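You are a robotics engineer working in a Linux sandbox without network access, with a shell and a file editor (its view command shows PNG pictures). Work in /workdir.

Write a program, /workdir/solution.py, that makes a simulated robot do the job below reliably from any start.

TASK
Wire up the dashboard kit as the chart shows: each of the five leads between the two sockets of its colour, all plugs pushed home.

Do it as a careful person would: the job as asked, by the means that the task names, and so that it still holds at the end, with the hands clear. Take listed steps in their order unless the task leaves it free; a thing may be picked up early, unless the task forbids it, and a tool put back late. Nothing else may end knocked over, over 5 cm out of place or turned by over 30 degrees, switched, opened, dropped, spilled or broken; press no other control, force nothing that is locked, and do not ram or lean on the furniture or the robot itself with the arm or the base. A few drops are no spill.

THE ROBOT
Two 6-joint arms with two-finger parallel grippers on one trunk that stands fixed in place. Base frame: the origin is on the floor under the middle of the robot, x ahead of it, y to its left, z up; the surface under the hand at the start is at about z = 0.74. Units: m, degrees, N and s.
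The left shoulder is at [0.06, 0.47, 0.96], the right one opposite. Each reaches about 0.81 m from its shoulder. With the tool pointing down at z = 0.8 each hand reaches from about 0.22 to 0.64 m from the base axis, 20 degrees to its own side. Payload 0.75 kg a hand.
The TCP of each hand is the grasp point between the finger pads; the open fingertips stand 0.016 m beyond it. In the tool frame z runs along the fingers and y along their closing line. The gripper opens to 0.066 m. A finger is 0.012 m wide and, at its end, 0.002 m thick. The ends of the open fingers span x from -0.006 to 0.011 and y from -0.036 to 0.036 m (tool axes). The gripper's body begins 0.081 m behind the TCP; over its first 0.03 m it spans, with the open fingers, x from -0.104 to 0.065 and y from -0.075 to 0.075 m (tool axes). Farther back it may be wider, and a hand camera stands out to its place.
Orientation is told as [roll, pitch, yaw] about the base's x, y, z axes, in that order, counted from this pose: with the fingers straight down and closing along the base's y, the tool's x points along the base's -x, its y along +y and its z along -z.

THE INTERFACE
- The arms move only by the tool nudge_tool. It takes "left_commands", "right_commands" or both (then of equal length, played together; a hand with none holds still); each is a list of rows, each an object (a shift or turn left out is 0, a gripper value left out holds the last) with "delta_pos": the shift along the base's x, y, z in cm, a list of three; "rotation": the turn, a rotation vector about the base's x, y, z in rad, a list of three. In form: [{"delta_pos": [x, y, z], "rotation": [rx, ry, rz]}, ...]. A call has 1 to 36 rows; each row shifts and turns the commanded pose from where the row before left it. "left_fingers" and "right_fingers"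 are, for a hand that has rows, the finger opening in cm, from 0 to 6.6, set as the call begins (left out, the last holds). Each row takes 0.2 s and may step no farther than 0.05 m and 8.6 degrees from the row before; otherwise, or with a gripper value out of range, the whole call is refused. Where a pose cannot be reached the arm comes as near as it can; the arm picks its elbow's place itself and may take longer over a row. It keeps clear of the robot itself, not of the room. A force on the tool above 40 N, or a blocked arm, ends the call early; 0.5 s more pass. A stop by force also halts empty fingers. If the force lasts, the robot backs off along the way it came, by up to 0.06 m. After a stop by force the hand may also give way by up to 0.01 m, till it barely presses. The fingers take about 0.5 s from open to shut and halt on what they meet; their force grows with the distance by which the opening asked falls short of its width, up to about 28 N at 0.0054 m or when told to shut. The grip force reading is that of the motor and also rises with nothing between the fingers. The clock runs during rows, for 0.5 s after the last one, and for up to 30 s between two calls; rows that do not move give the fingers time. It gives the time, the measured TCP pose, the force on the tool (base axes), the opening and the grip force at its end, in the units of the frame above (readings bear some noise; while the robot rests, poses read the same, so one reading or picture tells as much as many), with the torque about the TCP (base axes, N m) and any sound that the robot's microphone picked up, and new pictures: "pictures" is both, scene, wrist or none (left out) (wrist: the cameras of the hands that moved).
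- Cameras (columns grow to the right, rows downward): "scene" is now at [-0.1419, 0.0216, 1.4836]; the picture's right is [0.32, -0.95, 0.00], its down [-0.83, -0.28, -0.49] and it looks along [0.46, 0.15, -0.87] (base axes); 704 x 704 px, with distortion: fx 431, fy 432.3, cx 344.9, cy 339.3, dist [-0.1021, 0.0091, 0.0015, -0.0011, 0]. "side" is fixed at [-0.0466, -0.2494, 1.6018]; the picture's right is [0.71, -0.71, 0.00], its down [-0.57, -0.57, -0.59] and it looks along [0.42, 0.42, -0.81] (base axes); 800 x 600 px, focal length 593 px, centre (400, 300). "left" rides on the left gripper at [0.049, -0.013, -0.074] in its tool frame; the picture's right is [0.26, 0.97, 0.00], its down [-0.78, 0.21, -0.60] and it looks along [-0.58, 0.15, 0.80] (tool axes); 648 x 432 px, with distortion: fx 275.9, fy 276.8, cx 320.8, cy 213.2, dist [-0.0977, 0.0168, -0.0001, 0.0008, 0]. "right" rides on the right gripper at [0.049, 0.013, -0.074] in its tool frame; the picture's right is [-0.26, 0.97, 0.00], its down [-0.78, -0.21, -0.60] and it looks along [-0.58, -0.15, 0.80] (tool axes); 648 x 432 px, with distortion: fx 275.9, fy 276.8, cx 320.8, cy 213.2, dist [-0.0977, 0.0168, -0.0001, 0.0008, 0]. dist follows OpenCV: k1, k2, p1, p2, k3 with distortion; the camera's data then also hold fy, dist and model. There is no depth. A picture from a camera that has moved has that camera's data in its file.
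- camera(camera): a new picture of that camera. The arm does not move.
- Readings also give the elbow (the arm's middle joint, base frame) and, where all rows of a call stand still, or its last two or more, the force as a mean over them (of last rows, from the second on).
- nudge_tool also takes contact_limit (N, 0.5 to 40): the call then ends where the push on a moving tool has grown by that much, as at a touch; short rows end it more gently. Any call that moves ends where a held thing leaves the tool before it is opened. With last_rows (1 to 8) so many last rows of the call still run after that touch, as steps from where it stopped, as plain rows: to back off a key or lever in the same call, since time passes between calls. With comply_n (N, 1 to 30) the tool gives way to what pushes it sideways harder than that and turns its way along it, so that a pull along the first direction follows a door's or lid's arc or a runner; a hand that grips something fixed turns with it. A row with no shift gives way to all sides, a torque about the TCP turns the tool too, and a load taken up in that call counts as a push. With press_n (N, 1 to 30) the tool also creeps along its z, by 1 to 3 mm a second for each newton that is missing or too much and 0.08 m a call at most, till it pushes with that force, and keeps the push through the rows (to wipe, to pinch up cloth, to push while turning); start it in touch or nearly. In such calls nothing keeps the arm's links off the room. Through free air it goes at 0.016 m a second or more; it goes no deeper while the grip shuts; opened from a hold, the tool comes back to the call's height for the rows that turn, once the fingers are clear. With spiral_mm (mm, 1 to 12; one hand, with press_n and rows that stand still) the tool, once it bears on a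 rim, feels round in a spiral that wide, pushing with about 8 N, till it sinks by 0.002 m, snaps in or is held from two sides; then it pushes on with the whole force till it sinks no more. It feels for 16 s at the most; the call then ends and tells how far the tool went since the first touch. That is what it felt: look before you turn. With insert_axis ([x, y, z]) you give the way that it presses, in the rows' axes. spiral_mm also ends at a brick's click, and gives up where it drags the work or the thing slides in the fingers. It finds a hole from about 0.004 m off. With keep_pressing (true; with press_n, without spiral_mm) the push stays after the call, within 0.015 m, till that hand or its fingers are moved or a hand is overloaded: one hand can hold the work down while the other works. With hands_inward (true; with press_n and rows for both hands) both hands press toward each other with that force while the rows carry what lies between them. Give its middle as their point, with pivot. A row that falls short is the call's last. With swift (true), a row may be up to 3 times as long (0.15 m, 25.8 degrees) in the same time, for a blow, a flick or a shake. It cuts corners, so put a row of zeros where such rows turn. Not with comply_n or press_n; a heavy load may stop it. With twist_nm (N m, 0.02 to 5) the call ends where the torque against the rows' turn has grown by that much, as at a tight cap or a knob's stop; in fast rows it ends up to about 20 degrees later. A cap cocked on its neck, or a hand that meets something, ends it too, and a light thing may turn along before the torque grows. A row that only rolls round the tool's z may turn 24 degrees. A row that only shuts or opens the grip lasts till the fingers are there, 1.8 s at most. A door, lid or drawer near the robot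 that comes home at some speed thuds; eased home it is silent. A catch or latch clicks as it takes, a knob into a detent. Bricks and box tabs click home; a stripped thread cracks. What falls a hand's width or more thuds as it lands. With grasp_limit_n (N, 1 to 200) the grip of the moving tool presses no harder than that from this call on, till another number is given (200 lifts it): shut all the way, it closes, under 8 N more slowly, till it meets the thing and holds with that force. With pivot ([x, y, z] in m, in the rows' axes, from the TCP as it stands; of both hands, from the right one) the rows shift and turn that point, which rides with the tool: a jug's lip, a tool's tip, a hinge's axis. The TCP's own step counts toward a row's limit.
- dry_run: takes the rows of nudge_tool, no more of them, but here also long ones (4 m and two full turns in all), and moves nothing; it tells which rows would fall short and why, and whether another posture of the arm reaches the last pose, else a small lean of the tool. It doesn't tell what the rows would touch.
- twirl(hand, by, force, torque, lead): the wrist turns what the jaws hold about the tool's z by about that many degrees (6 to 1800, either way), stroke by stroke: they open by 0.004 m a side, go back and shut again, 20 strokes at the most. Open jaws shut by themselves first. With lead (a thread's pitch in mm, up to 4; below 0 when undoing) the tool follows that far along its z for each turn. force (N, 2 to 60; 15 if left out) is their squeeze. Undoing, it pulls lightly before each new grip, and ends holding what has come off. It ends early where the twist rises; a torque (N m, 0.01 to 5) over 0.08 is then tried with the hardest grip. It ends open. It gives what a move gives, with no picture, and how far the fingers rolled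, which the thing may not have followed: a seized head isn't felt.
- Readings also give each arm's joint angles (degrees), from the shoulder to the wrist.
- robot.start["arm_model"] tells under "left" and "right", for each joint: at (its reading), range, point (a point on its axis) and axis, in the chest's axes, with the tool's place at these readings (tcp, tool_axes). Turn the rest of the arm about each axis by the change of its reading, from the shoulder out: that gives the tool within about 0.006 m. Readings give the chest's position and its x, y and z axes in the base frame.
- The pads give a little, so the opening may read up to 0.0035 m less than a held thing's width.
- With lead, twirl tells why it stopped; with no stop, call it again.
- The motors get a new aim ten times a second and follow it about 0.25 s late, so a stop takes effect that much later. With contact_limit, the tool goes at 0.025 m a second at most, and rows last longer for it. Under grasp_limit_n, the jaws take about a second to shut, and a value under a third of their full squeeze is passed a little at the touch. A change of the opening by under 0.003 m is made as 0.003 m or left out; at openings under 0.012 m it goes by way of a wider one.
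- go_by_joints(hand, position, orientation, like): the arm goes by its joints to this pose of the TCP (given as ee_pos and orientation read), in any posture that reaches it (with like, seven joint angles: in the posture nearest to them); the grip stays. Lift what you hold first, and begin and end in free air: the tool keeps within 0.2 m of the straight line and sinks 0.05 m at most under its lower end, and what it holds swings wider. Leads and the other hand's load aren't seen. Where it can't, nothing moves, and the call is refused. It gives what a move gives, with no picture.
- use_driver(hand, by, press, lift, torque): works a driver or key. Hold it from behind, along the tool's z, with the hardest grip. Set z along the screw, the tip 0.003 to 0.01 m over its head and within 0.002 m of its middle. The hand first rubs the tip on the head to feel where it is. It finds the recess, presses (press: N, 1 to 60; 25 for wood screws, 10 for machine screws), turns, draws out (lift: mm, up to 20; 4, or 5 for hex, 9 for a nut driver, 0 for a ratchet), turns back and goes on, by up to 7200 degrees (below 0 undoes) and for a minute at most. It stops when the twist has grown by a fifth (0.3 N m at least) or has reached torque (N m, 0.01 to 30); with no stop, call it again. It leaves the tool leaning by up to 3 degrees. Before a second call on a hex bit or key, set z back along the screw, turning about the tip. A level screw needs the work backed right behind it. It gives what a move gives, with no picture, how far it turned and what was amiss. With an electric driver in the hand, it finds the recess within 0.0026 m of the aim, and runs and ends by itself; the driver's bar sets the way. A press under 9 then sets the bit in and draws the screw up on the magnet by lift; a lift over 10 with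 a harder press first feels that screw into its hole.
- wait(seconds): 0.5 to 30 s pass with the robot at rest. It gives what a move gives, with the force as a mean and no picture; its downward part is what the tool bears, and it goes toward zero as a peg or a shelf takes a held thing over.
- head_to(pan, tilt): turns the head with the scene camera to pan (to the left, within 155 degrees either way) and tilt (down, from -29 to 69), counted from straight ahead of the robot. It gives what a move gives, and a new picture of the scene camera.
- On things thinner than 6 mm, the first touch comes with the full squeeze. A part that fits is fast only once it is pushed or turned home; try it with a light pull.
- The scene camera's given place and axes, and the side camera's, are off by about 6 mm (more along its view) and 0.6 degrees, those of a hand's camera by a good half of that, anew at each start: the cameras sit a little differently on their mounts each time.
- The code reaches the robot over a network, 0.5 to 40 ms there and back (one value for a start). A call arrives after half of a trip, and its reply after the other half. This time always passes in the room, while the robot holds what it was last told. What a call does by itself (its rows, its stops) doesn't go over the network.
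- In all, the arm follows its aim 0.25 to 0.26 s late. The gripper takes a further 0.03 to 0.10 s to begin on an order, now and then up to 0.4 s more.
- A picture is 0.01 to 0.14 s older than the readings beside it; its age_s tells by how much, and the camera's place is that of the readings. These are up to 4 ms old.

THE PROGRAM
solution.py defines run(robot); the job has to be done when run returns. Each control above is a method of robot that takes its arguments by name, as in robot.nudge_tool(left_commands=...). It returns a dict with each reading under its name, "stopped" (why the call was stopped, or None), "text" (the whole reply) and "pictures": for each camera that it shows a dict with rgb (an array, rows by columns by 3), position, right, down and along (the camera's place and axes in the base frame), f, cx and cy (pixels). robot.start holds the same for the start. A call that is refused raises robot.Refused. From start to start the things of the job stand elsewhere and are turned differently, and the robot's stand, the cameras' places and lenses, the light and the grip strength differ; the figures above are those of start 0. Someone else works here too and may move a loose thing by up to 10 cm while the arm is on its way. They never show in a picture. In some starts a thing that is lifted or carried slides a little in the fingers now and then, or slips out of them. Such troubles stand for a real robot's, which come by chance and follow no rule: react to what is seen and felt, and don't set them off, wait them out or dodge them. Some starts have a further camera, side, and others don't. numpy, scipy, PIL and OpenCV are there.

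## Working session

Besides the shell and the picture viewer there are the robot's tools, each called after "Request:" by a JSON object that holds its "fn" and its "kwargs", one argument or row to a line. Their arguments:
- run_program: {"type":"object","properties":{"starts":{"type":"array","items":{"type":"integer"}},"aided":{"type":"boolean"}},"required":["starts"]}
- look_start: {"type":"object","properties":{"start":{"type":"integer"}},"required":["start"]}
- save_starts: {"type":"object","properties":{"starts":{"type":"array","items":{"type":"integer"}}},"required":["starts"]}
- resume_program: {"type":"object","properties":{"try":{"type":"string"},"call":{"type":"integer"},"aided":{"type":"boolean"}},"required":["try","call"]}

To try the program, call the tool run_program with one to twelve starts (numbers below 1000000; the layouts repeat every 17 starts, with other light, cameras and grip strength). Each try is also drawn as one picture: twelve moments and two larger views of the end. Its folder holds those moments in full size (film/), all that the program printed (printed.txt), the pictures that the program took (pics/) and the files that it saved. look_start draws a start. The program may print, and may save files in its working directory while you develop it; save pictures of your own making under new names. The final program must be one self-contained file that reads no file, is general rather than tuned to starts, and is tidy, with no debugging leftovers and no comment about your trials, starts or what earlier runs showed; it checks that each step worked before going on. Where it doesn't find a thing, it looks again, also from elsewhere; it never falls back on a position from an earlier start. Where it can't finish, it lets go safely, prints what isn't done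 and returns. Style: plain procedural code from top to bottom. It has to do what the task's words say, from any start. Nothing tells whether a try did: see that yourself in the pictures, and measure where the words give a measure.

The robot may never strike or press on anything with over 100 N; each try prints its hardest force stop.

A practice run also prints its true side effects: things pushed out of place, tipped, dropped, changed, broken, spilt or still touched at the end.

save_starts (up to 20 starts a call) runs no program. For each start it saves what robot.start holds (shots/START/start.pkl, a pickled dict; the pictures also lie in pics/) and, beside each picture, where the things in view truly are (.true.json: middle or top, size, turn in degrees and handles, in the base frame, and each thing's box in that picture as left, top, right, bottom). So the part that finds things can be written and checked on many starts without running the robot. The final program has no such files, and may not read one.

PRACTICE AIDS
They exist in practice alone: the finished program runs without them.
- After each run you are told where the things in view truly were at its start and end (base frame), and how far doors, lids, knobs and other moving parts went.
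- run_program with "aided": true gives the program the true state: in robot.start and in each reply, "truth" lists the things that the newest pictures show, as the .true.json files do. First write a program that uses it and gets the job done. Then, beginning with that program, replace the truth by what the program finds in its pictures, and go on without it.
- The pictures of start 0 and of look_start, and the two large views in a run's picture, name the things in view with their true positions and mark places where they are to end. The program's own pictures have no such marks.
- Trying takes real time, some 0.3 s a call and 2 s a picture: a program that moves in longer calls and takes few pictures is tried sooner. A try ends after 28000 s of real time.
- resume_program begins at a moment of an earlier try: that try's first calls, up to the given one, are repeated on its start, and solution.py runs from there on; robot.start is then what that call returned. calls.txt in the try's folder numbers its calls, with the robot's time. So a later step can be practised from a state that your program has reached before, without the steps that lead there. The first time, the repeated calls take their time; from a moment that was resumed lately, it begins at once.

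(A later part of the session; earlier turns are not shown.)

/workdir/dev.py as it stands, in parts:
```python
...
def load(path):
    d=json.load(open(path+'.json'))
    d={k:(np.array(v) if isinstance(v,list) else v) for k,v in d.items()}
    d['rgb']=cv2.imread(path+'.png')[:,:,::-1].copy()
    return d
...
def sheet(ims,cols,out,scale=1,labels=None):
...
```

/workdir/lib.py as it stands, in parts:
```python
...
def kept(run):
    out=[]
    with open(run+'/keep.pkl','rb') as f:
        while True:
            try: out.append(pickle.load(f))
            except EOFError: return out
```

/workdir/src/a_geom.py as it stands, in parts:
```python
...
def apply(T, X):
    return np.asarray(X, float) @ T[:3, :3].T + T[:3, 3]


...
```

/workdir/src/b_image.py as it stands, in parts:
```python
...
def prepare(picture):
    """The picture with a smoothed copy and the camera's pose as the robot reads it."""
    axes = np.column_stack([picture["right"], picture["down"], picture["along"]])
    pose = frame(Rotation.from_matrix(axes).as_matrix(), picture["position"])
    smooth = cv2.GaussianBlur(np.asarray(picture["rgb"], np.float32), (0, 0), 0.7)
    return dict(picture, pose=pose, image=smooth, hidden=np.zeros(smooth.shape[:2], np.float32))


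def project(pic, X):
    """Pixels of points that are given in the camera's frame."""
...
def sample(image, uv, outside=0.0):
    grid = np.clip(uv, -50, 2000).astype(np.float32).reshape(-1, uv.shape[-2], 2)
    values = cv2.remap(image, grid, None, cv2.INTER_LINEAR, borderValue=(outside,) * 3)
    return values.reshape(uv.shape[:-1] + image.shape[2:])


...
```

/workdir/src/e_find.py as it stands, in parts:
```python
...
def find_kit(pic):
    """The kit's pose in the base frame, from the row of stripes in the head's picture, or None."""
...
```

Request:
{"fn": "run_program", "kwargs": {
  "starts": [0,2,5,8],
  "aided": true
}}

```text
start 0: the program ran to its end; ended at 692 s after 522 calls; force stops 0; side effects: none; picture: runs/010_start0/film.png
truly, at the start (base frame, m): yellow patch lead middle [0.32, 0.296, 0.743]; yellow lead plug middle [0.411, 0.387, 0.746], turned -68.0 degrees; yellow lead plug middle [0.448, 0.294, 0.746], turned -68.0 degrees; blue patch lead middle [0.265, 0.455, 0.743]; blue lead plug middle [0.355, 0.543, 0.746], turned -69.0 degrees; blue lead plug middle [0.391, 0.45, 0.746], turned -69.0 degrees; green patch lead middle [0.283, 0.139, 0.743]; green lead plug middle [0.391, 0.206, 0.746], turned -83.0 degrees; green lead plug middle [0.409, 0.107, 0.746], turned -81.0 degrees; red patch lead middle [0.3, -0.089, 0.743]; red lead plug middle [0.426, -0.074, 0.746], turned -106.0 degrees; red lead plug middle [0.397, -0.17, 0.746], turned -106.0 degrees; white patch lead middle [0.245, 0.129, 0.744]; white lead plug middle [0.366, 0.154, 0.747], turned -100.0 degrees; white lead plug middle [0.351, 0.054, 0.747], turned -106.0 degrees; wiring chart middle [0.769, 0.078, 0.873], turned -90.0 degrees
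truly, at the end (base frame, m): yellow patch lead middle [0.374, 0.477, 0.757]; yellow lead plug middle [0.486, 0.553, 0.772], turned -90.0 degrees; yellow lead plug middle [0.486, 0.453, 0.772], turned -90.0 degrees; blue patch lead middle [0.386, 0.369, 0.76]; blue lead plug middle [0.483, 0.293, 0.773], turned -90.0 degrees; blue lead plug middle [0.483, 0.393, 0.772], turned -90.0 degrees; green patch lead middle [0.405, 0.012, 0.76]; green lead plug middle [0.485, 0.153, 0.772], turned -89.0 degrees; green lead plug middle [0.486, -0.032, 0.772], turned -90.0 degrees; red patch lead middle [0.395, 0.151, 0.763]; red lead plug middle [0.484, 0.2, 0.773], turned -89.0 degrees; red lead plug middle [0.484, 0.063, 0.772], turned -91.0 degrees; white patch lead middle [0.393, -0.119, 0.772]; white lead plug middle [0.494, -0.197, 0.772], turned -90.0 degrees; white lead plug middle [0.494, -0.092, 0.772], turned -90.0 degrees
filled [('yellow', 0.353), ('green', -0.232), ('blue', 0.193), ('yellow', 0.253), ('blue', 0.093), ('green', -0.047), ('red', -0.137), ('red', 0.0), ('white', -0.292), ('white', -0.397)]

start 2: the program ran to its end; ended at 703 s after 471 calls; force stops 12, the hardest at 56 N; side effects: none; picture: runs/010_start2/film.png
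truly, at the start (base frame, m): yellow patch lead middle [0.255, 0.3, 0.744]; yellow lead plug middle [0.373, 0.35, 0.746], turned -90.0 degrees; yellow lead plug middle [0.373, 0.25, 0.746], turned -91.0 degrees; blue patch lead middle [0.329, 0.507, 0.743]; blue lead plug middle [0.452, 0.537, 0.746], turned -99.0 degrees; blue lead plug middle [0.436, 0.438, 0.746], turned -99.0 degrees; green patch lead middle [0.311, 0.265, 0.743]; green lead plug middle [0.43, 0.314, 0.746], turned -91.0 degrees; green lead plug middle [0.429, 0.214, 0.746], turned -91.0 degrees; red patch lead middle [0.296, -0.238, 0.743]; red lead plug middle [0.365, -0.132, 0.746], turned -56.0 degrees; red lead plug middle [0.42, -0.216, 0.746], turned -56.0 degrees; white patch lead middle [0.315, 0.08, 0.743]; white lead plug middle [0.44, 0.102, 0.747], turned -103.0 degrees; white lead plug middle [0.417, 0.005, 0.747], turned -103.0 degrees
truly, at the end (base frame, m): yellow patch lead middle [0.427, 0.314, 0.772]; yellow lead plug middle [0.43, 0.332, 0.756], turned 18.0 degrees; yellow lead plug middle [0.486, 0.452, 0.772], turned -88.0 degrees; blue patch lead middle [0.397, 0.296, 0.759]; blue lead plug middle [0.483, 0.393, 0.772], turned -89.0 degrees; blue lead plug middle [0.483, 0.293, 0.772], turned -91.0 degrees; green patch lead middle [0.422, 0.118, 0.777]; green lead plug middle [0.486, 0.153, 0.772], turned -90.0 degrees; green lead plug middle [0.485, -0.032, 0.772], turned -90.0 degrees; red patch lead middle [0.37, 0.046, 0.764]; red lead plug middle [0.483, 0.063, 0.773], turned -89.0 degrees; red lead plug middle [0.402, 0.136, 0.751], turned 2.0 degrees; white patch lead middle [0.392, -0.139, 0.761]; white lead plug middle [0.494, -0.197, 0.772], turned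 -90.0 degrees; white lead plug middle [0.494, -0.092, 0.772], turned -90.0 degrees
filled [('blue', 0.193), ('green', -0.047), ('blue', 0.093), ('green', -0.232), ('yellow', 0.253), ('white', -0.292), ('red', -0.137), ('white', -0.397)]

start 5: the program ran to its end; ended at 733 s after 527 calls; force stops 1, the hardest at 48 N; side effects: none; picture: runs/010_start5/film.png
truly, at the start (base frame, m): yellow patch lead middle [0.261, 0.366, 0.743]; yellow lead plug middle [0.388, 0.381, 0.746], turned -106.0 degrees; yellow lead plug middle [0.361, 0.285, 0.746], turned -106.0 degrees; blue patch lead middle [0.292, 0.547, 0.743]; blue lead plug middle [0.418, 0.556, 0.746], turned -109.0 degrees; blue lead plug middle [0.386, 0.462, 0.746], turned -109.0 degrees; green patch lead middle [0.324, 0.186, 0.743]; green lead plug middle [0.445, 0.23, 0.746], turned -93.0 degrees; green lead plug middle [0.441, 0.13, 0.746], turned -93.0 degrees; red patch lead middle [0.325, -0.228, 0.743]; red lead plug middle [0.407, -0.131, 0.746], turned -64.0 degrees; red lead plug middle [0.451, -0.221, 0.746], turned -64.0 degrees; white patch lead middle [0.272, -0.045, 0.743]; white lead plug middle [0.342, 0.06, 0.747], turned -57.0 degrees; white lead plug middle [0.396, -0.024, 0.747], turned -57.0 degrees
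truly, at the end (base frame, m): yellow patch lead middle [0.389, 0.482, 0.749]; yellow lead plug middle [0.439, 0.53, 0.757], turned -76.0 degrees; yellow lead plug middle [0.486, 0.453, 0.772], turned -91.0 degrees; blue patch lead middle [0.41, 0.438, 0.753]; blue lead plug middle [0.457, 0.433, 0.75], turned -111.0 degrees; blue lead plug middle [0.482, 0.295, 0.772], turned -95.0 degrees; green patch lead middle [0.374, 0.062, 0.755]; green lead plug middle [0.486, 0.153, 0.772], turned -90.0 degrees; green lead plug middle [0.486, -0.032, 0.772], turned -90.0 degrees; red patch lead middle [0.385, 0.128, 0.759]; red lead plug middle [0.484, 0.063, 0.772], turned -91.0 degrees; red lead plug middle [0.48, 0.199, 0.772], turned -88.0 degrees; white patch lead middle [0.416, -0.193, 0.762]; white lead plug middle [0.494, -0.092, 0.772], turned -90.0 degrees; white lead plug middle [0.494, -0.197, 0.772], turned -90.0 degrees
filled [('green', -0.047), ('white', -0.292), ('blue', 0.093), ('yellow', 0.253), ('white', -0.397), ('green', -0.232), ('red', -0.137), ('red', 0.0), ('blue', 0.193)]

start 8: the program ran to its end; ended at 530 s after 364 calls; force stops 6, the hardest at 46 N; side effects: none; picture: runs/010_start8/film.png
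truly, at the start (base frame, m): yellow patch lead middle [0.288, 0.363, 0.744]; yellow lead plug middle [0.412, 0.396, 0.746], turned -98.0 degrees; yellow lead plug middle [0.399, 0.297, 0.746], turned -99.0 degrees; blue patch lead middle [0.298, 0.582, 0.743]; blue lead plug middle [0.424, 0.572, 0.746], turned -118.0 degrees; blue lead plug middle [0.377, 0.483, 0.746], turned -118.0 degrees; green patch lead middle [0.324, 0.319, 0.743]; green lead plug middle [0.451, 0.343, 0.746], turned -101.0 degrees; green lead plug middle [0.43, 0.246, 0.746], turned -102.0 degrees; red patch lead middle [0.334, -0.117, 0.743]; red lead plug middle [0.455, -0.08, 0.746], turned -96.0 degrees; red lead plug middle [0.444, -0.18, 0.746], turned -96.0 degrees; white patch lead middle [0.295, 0.032, 0.743]; white lead plug middle [0.415, 0.071, 0.747], turned -95.0 degrees; white lead plug middle [0.406, -0.029, 0.747], turned -95.0 degrees
truly, at the end (base frame, m): yellow patch lead middle [0.446, 0.416, 0.772]; yellow lead plug middle [0.486, 0.552, 0.772], turned -88.0 degrees; yellow lead plug middle [0.486, 0.452, 0.772], turned -88.0 degrees; blue patch lead middle [0.434, 0.269, 0.769]; blue lead plug middle [0.483, 0.393, 0.771], turned -89.0 degrees; blue lead plug middle [0.483, 0.293, 0.772], turned -90.0 degrees; green patch lead middle [0.417, 0.23, 0.76]; green lead plug middle [0.486, 0.154, 0.772], turned -92.0 degrees; green lead plug middle [0.394, 0.105, 0.75], turned -139.0 degrees; red patch lead middle [0.334, -0.117, 0.743]; red lead plug middle [0.455, -0.08, 0.746], turned -96.0 degrees; red lead plug middle [0.444, -0.18, 0.746], turned -96.0 degrees; white patch lead middle [0.365, -0.105, 0.75]; white lead plug middle [0.412, 0.064, 0.747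], turned -32.0 degrees; white lead plug middle [0.494, -0.197, 0.772], turned -90.0 degrees
filled [('green', -0.047), ('yellow', 0.253), ('blue', 0.093), ('blue', 0.193), ('yellow', 0.353), ('white', -0.397)]
```

```bash
cd /workdir; cat > summ.py <<'E'
import sys,re
for run in sys.argv[1:]:
    out=[];cur=None
    for l in open(run+'/out.txt'):
        w=l.split()
        if len(w)<2: continue
        if w[1] in('PLUG','MOVE'):
            v=re.findall(r'-?\d+\.?\d*',l)
            cur='%s:%s%s'%(w[0],w[2][0],('%d'%(float(v[3])*1000) if w[1]=='PLUG' else '>'))+('L' if 'left' in l else 'R');tries=0;fm=0;snap=False
        elif w[1]=='RESULT' and cur:
            out.append(cur+('/%d'%fm if fm else '')+('x%d'%tries if tries>1 else '')+('' if 'True' in l else ' **FAIL**'));cur=None
        elif cur:
            if w[1]=='try':tries+=1
            if w[1]=='push':fm=max(fm,float(w[2]))
            if w[1]=='STOP':cur+='!' if 'force' in l else '!(%s)'%l[10:70]
            if w[1]=='push_home':cur+='(home %s)'%w[2]
            if w[1]=='TEXT' and 'snap' not in l:cur+='{%s}'%l.split('TEXT')[1].strip()[:40]
        elif w[1] in ('STOP','NOTE','FINAL'): out.append(l.strip()[:150])
    print(run[5:],' '.join(out))
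E
python summ.py runs/010*
```

```text
010_start0 14:y353L/16x2 66:g-232L/12 104:b>L 122:b193L/12 158:y253L/8 201:b93L **FAIL** 224:b93L/16 258:g-47L/20x2 307:r-137R/12 350:r0L/24 395:w>L 411:w-292R/16 457:w-397R/20x2
010_start2 14:b193L/16 54:g-47L/16 92:b93L/12 132:g-232L/24 172:y253L/16x2 224:y353L!(topped in row 26 (left hand): the held thing left the tool; ) **FAIL** 243:w>L 262:w>L 278:w-292R/20 319:r>R 335:r-137L/12 369:w-397R/16 417:r0L!!!!!!!! **FAIL** 445 STOP stopped in row 3 (left hand): the force on the tool passed its limit at 56 N (the readings are from after the stop); the commanded pose is no 446:y353L! **FAIL** 449 STOP stopped in row 3 (left hand): the force on the tool passed its limit at 52 N (the readings are from after the stop); the commanded pose is no 451:y353L! **FAIL** 454 STOP stopped in row 4 (left hand): the held thing left the tool; the commanded pose is now the measured one 455:r0L **FAIL** 459:r0L **FAIL** 463:r0L **FAIL** 468:r0L **FAIL**
010_start5 14:g-47L/12 46:w-292R/20 91:b93L/16 128:y253L/20x2 181:w-397R/16 227:g-232L/16 263:r>R 279:r>R 297:r-137L/20 332:r0L(home False)/28 388:b193L/16 425:y353L! **FAIL** 438:y353L{heard: pop} **FAIL** 456:y353L **FAIL** 469:y353L **FAIL** 476:y353L **FAIL** 483:y353L **FAIL** 487:y353L **FAIL** 494:y353L **FAIL** 501:y353L **FAIL** 514:y353L **FAIL** 521:y353L **FAIL**
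010_start8 14:g-47L/12 50:y253L/16x2 101:b93L/12 138:b193L/8 174:y353L/12 210:g-232L! **FAIL** 230:g-232L!!!{left hand out of reach, approached as fa} **FAIL** 255:g-232L{left hand out of reach, approached as fa}{left hand out of reach, approached as fa} **FAIL** 271 STOP stopped in row 18 (left hand): the force on the tool passed its limit at 46 N (the readings are from after the stop); the commanded pose is n 272:w-397R/20 319 STOP stopped in row 3 (left hand): the force on the tool passed its limit at 45 N (the readings are from after the stop); the commanded pose is no 320:g-232L{left hand out of reach, approached as fa}{left hand out of reach, approached as fa}{left hand out of reach, approached as fa} **FAIL** 339:g-232L{left hand out of reach, approached as fa} **FAIL** 356:w>L{left hand out of reach, approached as fa} **FAIL**
```

```bash
cd /workdir; cat > sv.py <<'E'
from lib import *
run=sys.argv[1]
fs=sorted(glob.glob(run+'/pics/*_scene.png'))[1:]
ns=[n for name,n,k in kept(run) if name=='call' and k['call']=='head_to']
sel=[(n,f) for n,f in zip(ns,fs) if n>5 and (len(sys.argv)<3 or int(sys.argv[2])<=n<=int(sys.argv[3]))]
p0=prepare(dev.load(fs[0][:-4]));find_kit(p0)
ims=[]
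for n,f in sel:
    p=prepare(dev.load(f[:-4]))
    xs,ys=np.arange(0.09,-0.3,-.0016),np.arange(.46,-.5,-.0016)
    g=np.stack(np.broadcast_arrays(xs[:,None],ys[None,:],0.005),-1)
    ims.append(((sample(p['rgb'].astype(np.float32),project(p,apply(p0['kit'],g)))/255)**.7*255).astype(np.uint8))
dev.sheet(ims,3 if len(ims)>4 else 2,'tmp/k.png',labels=[n for n,f in sel],scale=1 if len(ims)>4 else 1.3)
E
./py sv.py runs/010_start2 0 452
```

```text
(no output)
```

View /workdir/tmp/k.png

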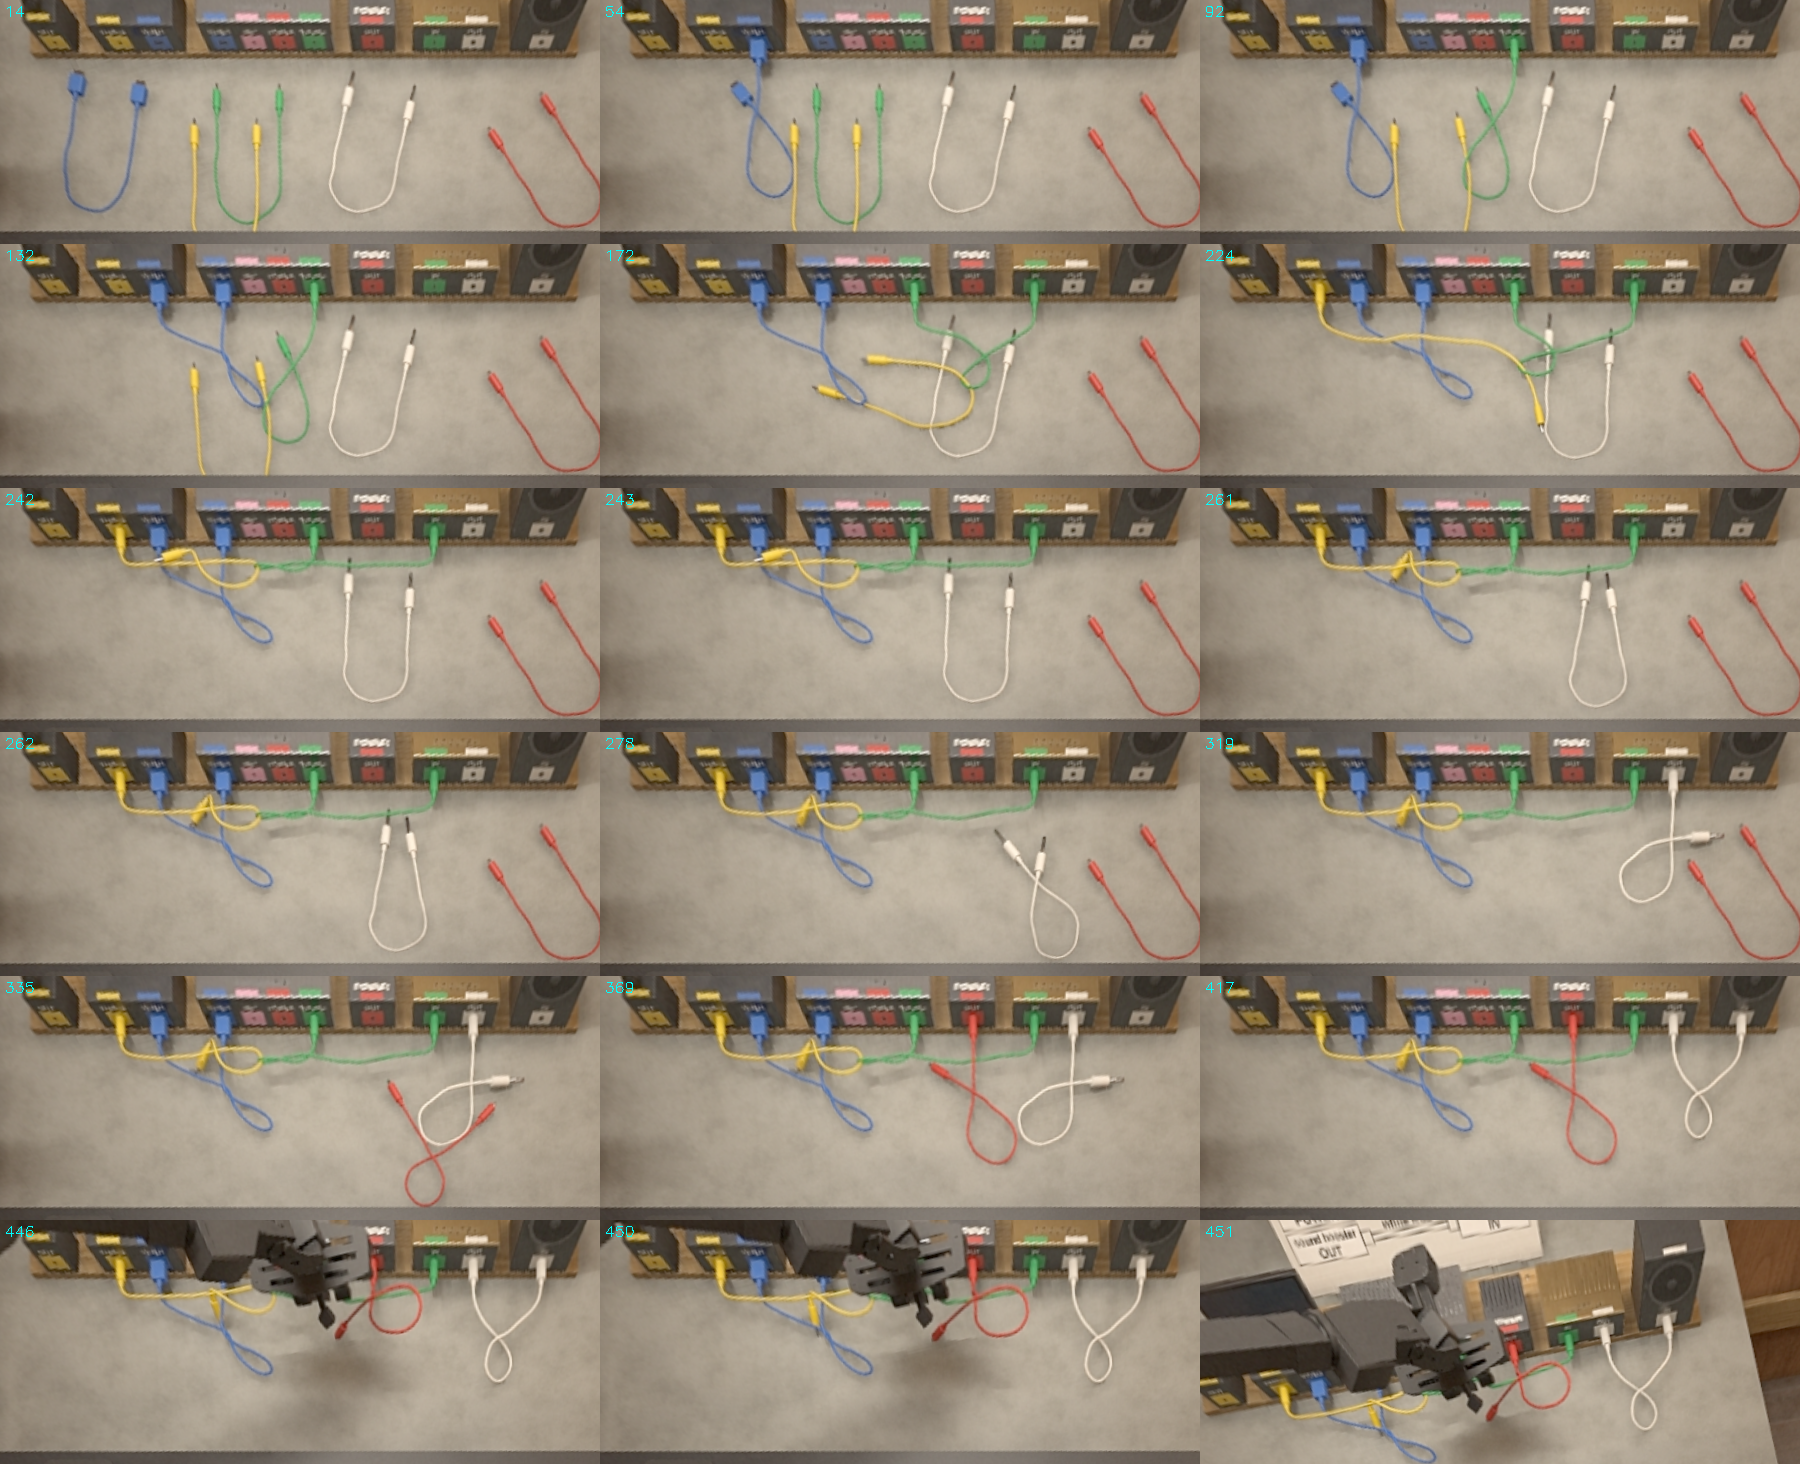

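```bash
cd /workdir && ls && ls src && wc -l src/*.py && cat src/0_head.py src/a_geom.py src/b_image.py src/c_models.py
```

```text
an1.py
ba0.py
ba1.py
ba2.py
build.py
dev.py
devhooks.py
ed.py
exp_head.py
fitfing.py
lib.py
pics
pushes.py
py
runs
shots
solution.py
src
start0
summ.py
sv.py
t1.py
t2.py
t3.py
t4.py
t5.py
t6.py
t7.py
t8.py
tmp
viz.py
vs.py
0_head.py
a_geom.py
b_image.py
c_models.py
d_arm.py
e_find.py
f_move.py
g_pick.py
h_insert.py
i_plan.py
z_main.py
    9 src/0_head.py
   61 src/a_geom.py
  137 src/b_image.py
  118 src/c_models.py
  117 src/d_arm.py
   98 src/e_find.py
  116 src/f_move.py
  109 src/g_pick.py
  115 src/h_insert.py
   96 src/i_plan.py
  106 src/z_main.py
 1082 total
import cv2
import numpy as np
from numpy.linalg import inv, norm
from scipy.spatial.transform import Rotation

MM = 0.001
TABLE = 0.74


# ---------------------------------------------------------------- geometry

def frame(R=np.eye(3), t=(0, 0, 0)):
    T = np.eye(4)
    T[:3, :3], T[:3, 3] = R, t
    return T


def apply(T, X):
    return np.asarray(X, float) @ T[:3, :3].T + T[:3, 3]


def skew(v):
    return np.array([[0, -v[2], v[1]], [v[2], 0, -v[0]], [-v[1], v[0], 0]])


def turn(rotvec):
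    return Rotation.from_rotvec(rotvec).as_matrix()


def rotvec(R):
    return Rotation.from_matrix(R).as_rotvec()


def euler(roll, pitch, yaw):
    return Rotation.from_euler("xyz", [roll, pitch, yaw], degrees=True).as_matrix()


def screw_factor(w):
    a, K = max(norm(w), 1e-4), skew(w)
    return np.eye(3) + (1 - np.cos(a)) / a ** 2 * K + (a - np.sin(a)) / a ** 3 * K @ K


def twist_to_frame(x):
    """A twist is (rotation vector, shift)."""
    return frame(turn(x[:3]), screw_factor(x[:3]) @ x[3:])


def frame_to_twist(T):
    w = rotvec(T[:3, :3])
    return np.r_[w, np.linalg.solve(screw_factor(w), T[:3, 3])]


def adjoint(T):
    R = T[:3, :3]
    return np.block([[R, np.zeros((3, 3))], [skew(T[:3, 3]) @ R, R]])


def spread(degrees, millimetres):
    """Covariance of a twist from its standard deviations."""
    return np.diag(np.r_[np.radians(degrees) * np.ones(3), MM * np.ones(3) * millimetres] ** 2)


def heading(T):
    return np.degrees(np.arctan2(T[1, 0], T[0, 0]))


def wrap(degrees):
    return (degrees + 180) % 360 - 180


# ---------------------------------------------------------------- pictures

def prepare(picture):
    """The picture with a smoothed copy and the camera's pose as the robot reads it."""
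    axes = np.column_stack([picture["right"], picture["down"], picture["along"]])
    pose = frame(Rotation.from_matrix(axes).as_matrix(), picture["position"])
    smooth = cv2.GaussianBlur(np.asarray(picture["rgb"], np.float32), (0, 0), 0.7)
    return dict(picture, pose=pose, image=smooth, hidden=np.zeros(smooth.shape[:2], np.float32))


def project(pic, X):
    """Pixels of points that are given in the camera's frame."""
    z = np.maximum(X[..., 2], 1e-3)
    x, y = X[..., 0] / z, X[..., 1] / z
    k1, k2, p1, p2, k3 = pic.get("dist", np.zeros(5))
    r = np.minimum(x * x + y * y, 3.0)
    s = 1 + r * (k1 + r * (k2 + r * k3))
    u = x * s + 2 * p1 * x * y + p2 * (r + 2 * x * x)
    v = y * s + 2 * p2 * x * y + p1 * (r + 2 * y * y)
    return np.stack([pic["f"] * u + pic["cx"], pic.get("fy", pic["f"]) * v + pic["cy"]], -1)


def sample(image, uv, outside=0.0):
    grid = np.clip(uv, -50, 2000).astype(np.float32).reshape(-1, uv.shape[-2], 2)
    values = cv2.remap(image, grid, None, cv2.INTER_LINEAR, borderValue=(outside,) * 3)
    return values.reshape(uv.shape[:-1] + image.shape[2:])


def visible(pic, uv):
    return sample(pic["hidden"], uv, outside=1.0) < 0.01


def paint_hull(pic, mask, X, margin):
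    hull = cv2.convexHull(np.clip(project(pic, X), -2000, 2000).round().astype(np.int32))
    cv2.fillConvexPoly(mask, hull, 1.0)
    if margin:
        cv2.polylines(mask, [hull], True, 1.0, 2 * margin)


def outline(pic, parts, T, spacing=3.0):
    """Points on the silhouette of convex parts at pose T in the camera's frame:
    their places in the parts' own frame, outward normals in the picture, and part numbers."""
    hulls, found = [], []
    for part in parts:
        uv = project(pic, apply(T, part)).astype(np.float32)
        order = cv2.convexHull(uv, returnPoints=False)[:, 0]
        hulls.append((part[order], uv[order]))
    for number, (corners, uv) in enumerate(hulls):
        sides = np.roll(uv, -1, 0) - uv
        lengths = norm(sides, axis=1) + 1e-9
        ends = np.cumsum(lengths)
        along = np.arange(0.01, ends[-1], max(spacing, ends[-1] / 300))
        k = np.minimum(np.searchsorted(ends, along), len(ends) - 1)
        share = ((ends[k] - along) / lengths[k])[:, None]
        X = corners[k] * share + np.roll(corners, -1, 0)[k] * (1 - share)
        normals = np.c_[sides[k, 1], -sides[k, 0]] / lengths[k, None]
        probe = project(pic, apply(T, X)) + 1.5 * normals
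        keep = np.ones(len(X), bool)
        for other, (_, ring) in enumerate(hulls):
            if other != number:
                edge, arm = np.roll(ring, -1, 0) - ring, probe[:, None] - ring
                keep &= (edge[:, 0] * arm[..., 1] - edge[:, 1] * arm[..., 0]).min(1) < 0
        found.append((X[keep], normals[keep], np.full(keep.sum(), number)))
    return [np.concatenate(column) for column in zip(*found)]


def edge_profiles(pic, uv, normals, reach, contrast):
    """Edge strength at offsets along each normal. contrast rates the colours inside and outside."""
    offsets = np.arange(-reach - 1.5, reach + 1.51, 0.5)
    places = uv[:, None] + offsets[:, None] * normals[:, None]
    colours = sample(pic["image"], places)
    free = visible(pic, places)
    strength = contrast(colours[:, :-4], colours[:, 4:])
    return offsets[2:-2], strength, free[:, :-4] & free[:, 4:]


def find_edges(pic, uv, normals, reach, contrast):
    """The best edge near each point: its pixel and a weight, 0 where there is none."""
    offsets, strength, free = edge_profiles(pic, uv, normals, reach, contrast)
    middle = strength[:, 1:-1]
    peak = (middle >= strength[:, :-2]) & (middle > strength[:, 2:]) & free[:, 1:-1]
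    rating = peak * np.maximum(middle, 0) * np.exp(-0.5 * (offsets[1:-1] / reach) ** 2)
    k, rows = rating.argmax(1) + 1, np.arange(len(uv))
    a, b, c = strength[rows, k - 1], strength[rows, k], strength[rows, k + 1]
    shift = offsets[k] + 0.25 * np.clip((c - a) / np.maximum(2 * b - a - c, 1e-6), -1, 1)
    return uv + shift[:, None] * normals, np.clip(b - 0.5, 0, 1) * (rating.max(1) > 0)


def fit_pose(pic, T0, covariance, contour, reaches, start=None):
    """Fit the pose of a model in the camera's frame to edges, given a guess T0 and its covariance.
    contour(T) gives model points, picture normals and the contrast to look for.
    Returns the pose, the information gained, and how well each visible model point was matched."""
    prior = inv(covariance)
    T = T0 if start is None else start
    gained, X, matched = np.zeros((6, 6)), np.zeros((0, 3)), np.zeros(0)
    steps = [twist_to_frame(1e-5 * e) for e in np.eye(6)]
    for reach in reaches:
        X, normals, contrast = contour(T)
        if len(X) == 0:
            return T, np.zeros((6, 6)), X, np.zeros(0)
        uv = project(pic, apply(T, X))
        edges, weight = find_edges(pic, uv, normals, reach, contrast)
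        scale = max(0.5, reach / 4)
        for _ in range(3):
            now = project(pic, apply(T, X))
            miss = ((edges - now) * normals).sum(1)
            J = np.stack([((project(pic, apply(T @ s, X)) - now) * normals).sum(1) for s in steps], 1) / 1e-5
            matched = weight / (1 + (miss / scale) ** 2)
            weighted = J.T * matched / (1.6 * scale) ** 2
            gained = weighted @ J
            x = frame_to_twist(inv(T0) @ T)
            T = T @ twist_to_frame(np.linalg.solve(gained + prior, weighted @ miss - prior @ x))
        seen = visible(pic, uv)
        X, matched = X[seen], matched[seen]
    return T, gained, X, matched


def search_pose(pic, T0, covariance, contour):
    """Look among poses drawn round T0 for the one whose outline lies best on edges."""
    random, root = np.random.default_rng(0), np.linalg.cholesky(covariance)
    X, normals, contrast = contour(T0)
    if len(X) < 8:
        return T0
    uv = project(pic, apply(T0, X))
    J = np.stack([project(pic, apply(T0 @ twist_to_frame(1e-3 * x), X)) - uv for x in root.T], 1) / 1e-3
    doubt = np.median(norm(J, axis=(1, 2)))
    pool = np.zeros((1, 6))
    for k in range(7):
        width, count = 0.6 ** k, 1500 if k == 0 else 400
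        pool = np.r_[pool, pool[random.integers(len(pool), size=count)] + width * random.normal(size=(count, 6))]
        places, across = uv[:, None] + pool @ J, np.clip(0.4 * doubt * width, 1.3, 6) * normals[:, None]
        strength = contrast(sample(pic["image"], places - across), sample(pic["image"], places + across))
        strength = np.where(visible(pic, places), np.tanh(np.maximum(strength, -0.5) / 2), 0.15)
        pool = pool[np.argsort(0.003 * width * (pool ** 2).sum(1) - strength.mean(0))[:25]]
    return T0 @ twist_to_frame(root @ pool[0])


# ---------------------------------------------------------------- shapes of the kit, the plugs and the fingers
# The kit's frame lies on the table under the computer's red socket: x into the sockets, y to the left, z up.

SOCKET_HEIGHT = 32 * MM
SOCKETS = [dict(colour=colour, y=y * MM, top=SOCKET_HEIGHT + top * MM) for colour, y, top in [
    ("yellow", 353, 35.1), ("yellow", 253, 30.1), ("blue", 193, 30.1), ("blue", 93, 35.1),
    ("pink", 46, 35.1), ("red", 0, 35.1), ("green", -47, 35.1), ("red", -137, 30.1),
    ("green", -232, 30.1), ("white", -292, 30.1), ("white", -397, 110.1)]]
TINTS = dict(yellow=(0.6, 0.4, -1), blue=(-1, 0, 1), red=(1, -0.6, -0.4), green=(-0.7, 1, -0.3),
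             pink=(0.8, -0.4, 0.2), white=(0.25, 0.25, 0.25), dark=(-0.3, -0.3, -0.3))
HOLE_RADII = dict(yellow=2.1, green=2.1, pink=2.1, red=2.9, white=3.8)
FINGER = MM * np.array([[7, 2.3, 18.3], [8.2, 0, 16.2], [-1.75, -0.1, 16.1], [-30.7, 8, -62],
                        [25, 6.5, -48], [18.9, 27.2, -40], [-9, 18, -62]])
FINGER_BASE = MM * np.array([[x, y, z] for x, z in [(19, -37), (24, -41), (26, -48.5), (23.5, -55), (19, -70), (-9, -70)]
                             for y in (7.5, 28.5)])
PAD = np.array([3.2, 0, 16.1]) * MM


def box(low, high):
    return np.unique([[x, y, z] for x in (low[0], high[0]) for y in (low[1], high[1])
                      for z in (low[2], high[2])], axis=0) * MM


def lathe(*rings):
    """A round convex part along x from (x, radius) pairs in mm."""
    angles = np.linspace(0, 2 * np.pi, 24, endpoint=False)
    return MM * np.array([[x, r * np.cos(a), r * np.sin(a)] for x, r in rings for a in angles])


def socket_marks(socket):
    """The coloured plate, the dark hole in it and the coloured stripe on top of the device."""
    colour, middle = socket["colour"], [0, socket["y"], SOCKET_HEIGHT]
    hole = box((-0.4, -7.3, -2.5), (-0.4, 7.3, 2.5)) if colour == "blue" else lathe((-0.4, HOLE_RADII[colour]))
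    return [(box((0, -16.55, -11.4), (0, 16.55, 11.4)) + middle, colour), (hole + middle, "dark"),
            (box((2.3, -16.65, 0), (10.9, 16.65, 0)) + [0, socket["y"], socket["top"]], colour)]


KIT_MARKS = [mark for socket in SOCKETS for mark in socket_marks(socket)]


def tint_contrast(tints):
    """Rates an edge by how much more of its tint there is inside than outside."""
    tints = np.asarray(tints, np.float32)[:, None]

    def contrast(inside, outside):
        level = (inside.max(-1) + outside.max(-1)).mean(1, keepdims=True) / 2
        return ((inside - outside) * tints).sum(-1) / (0.06 * level + 2.5)
    return contrast


def kit_contour(pic):
    def contour(T):
        found = [(np.zeros((0, 3)), np.zeros((0, 2)), np.zeros((0, 3)))]
        for part, tint in KIT_MARKS:
            corners = apply(T, part)
            if corners[:, 2].min() > 0.04 and np.abs(corners[:, :2] / corners[:, 2:]).max() < 1.6:
                X, normals, _ = outline(pic, [part], T)
                seen = visible(pic, project(pic, apply(T, X)))
                found.append((X[seen], normals[seen], np.tile(TINTS[tint], (seen.sum(), 1))))
        X, normals, tints = [np.concatenate(column) for column in zip(*found)]
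        return X, normals, tint_contrast(tints)
    return contour


def both_fingers(part, gap):
    return [(part + [0, gap / 2, 0]) * [1, side, 1] for side in (1, -1)]


def finger_contour(pic, gap):
    def darker(inside, outside):
        inside, outside = inside.max(-1), outside.max(-1)
        return 6 * np.log((outside + 15) / (inside + 15)) * (inside < 130)

    def contour(T):
        X, normals, _ = outline(pic, both_fingers(FINGER, gap), T)
        return X[X[:, 2] > -0.035], normals[X[:, 2] > -0.035], darker
    return contour


def hide(pic, parts, T):
    """A copy of the picture in which these convex parts, at pose T in the camera's frame, are left out."""
    hidden = pic["hidden"].copy()
    for part in parts:
        paint_hull(pic, hidden, apply(T, part), 2)
    return dict(pic, hidden=hidden)


def plug_shape(width, pin_length, pin_width, flat=False):
    """A plug's frame lies in the middle of its body's front face, with x along the pin."""
    r, p = width / 2 - 0.15, pin_width / 2
    if flat:
        body = np.concatenate([box((-27.8 + a, -r + b, -5.85 + c), (-0.2 - a, r - b, 5.85 - c))
                               for a, b, c in 1.0 - np.eye(3)])
        pin = np.r_[box((0, -p, -2.2), (pin_length - 1, p, 2.2)), box((0, 1 - p, -1.4), (pin_length, p - 1, 1.4))]
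    else:
        body = lathe((0, r - 0.8), (-0.8, r), (-27.2, r), (-28, r - 0.8))
        pin = lathe((0, p), (pin_length - 1, p), (pin_length, p - 0.8))
    return dict(parts=[body, lathe((-28, 4.0), (-38.3, 2.65)), pin, lathe((-38, 2.1), (-60, 2.1))], flat=flat,
                width=width * MM, radius=(6 if flat else width / 2) * MM, pin=pin_length * MM)


PLUGS = dict(yellow=plug_shape(12, 14, 3.5), green=plug_shape(12, 14, 3.5), red=plug_shape(12, 10, 5.5),
             white=plug_shape(14, 30, 6.35), blue=plug_shape(21, 9, 14, flat=True))


def plug_contour(pic, colour):
    """The outline of a plug's body and boot, which show its colour, and of its pin, which is grey.
    What is white or grey may be lighter or darker than its background."""
    def contour(T):
        X, normals, numbers = outline(pic, PLUGS[colour]["parts"], T, 2.0)
        used = (numbers < 3) & (apply(inv(pic["kit"]) @ T, X)[:, 0] < -0.001)
        pin = numbers[used, None] == 2
        contrast = tint_contrast(np.where(pin, 1.5 * np.array(TINTS["dark"]), TINTS[colour]))
        flip = -0.8 * (pin | (colour == "white"))
        return X[used], normals[used], lambda *sides: np.maximum(contrast(*sides), flip * contrast(*sides) - 9 * (flip == 0))
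    return contour
```

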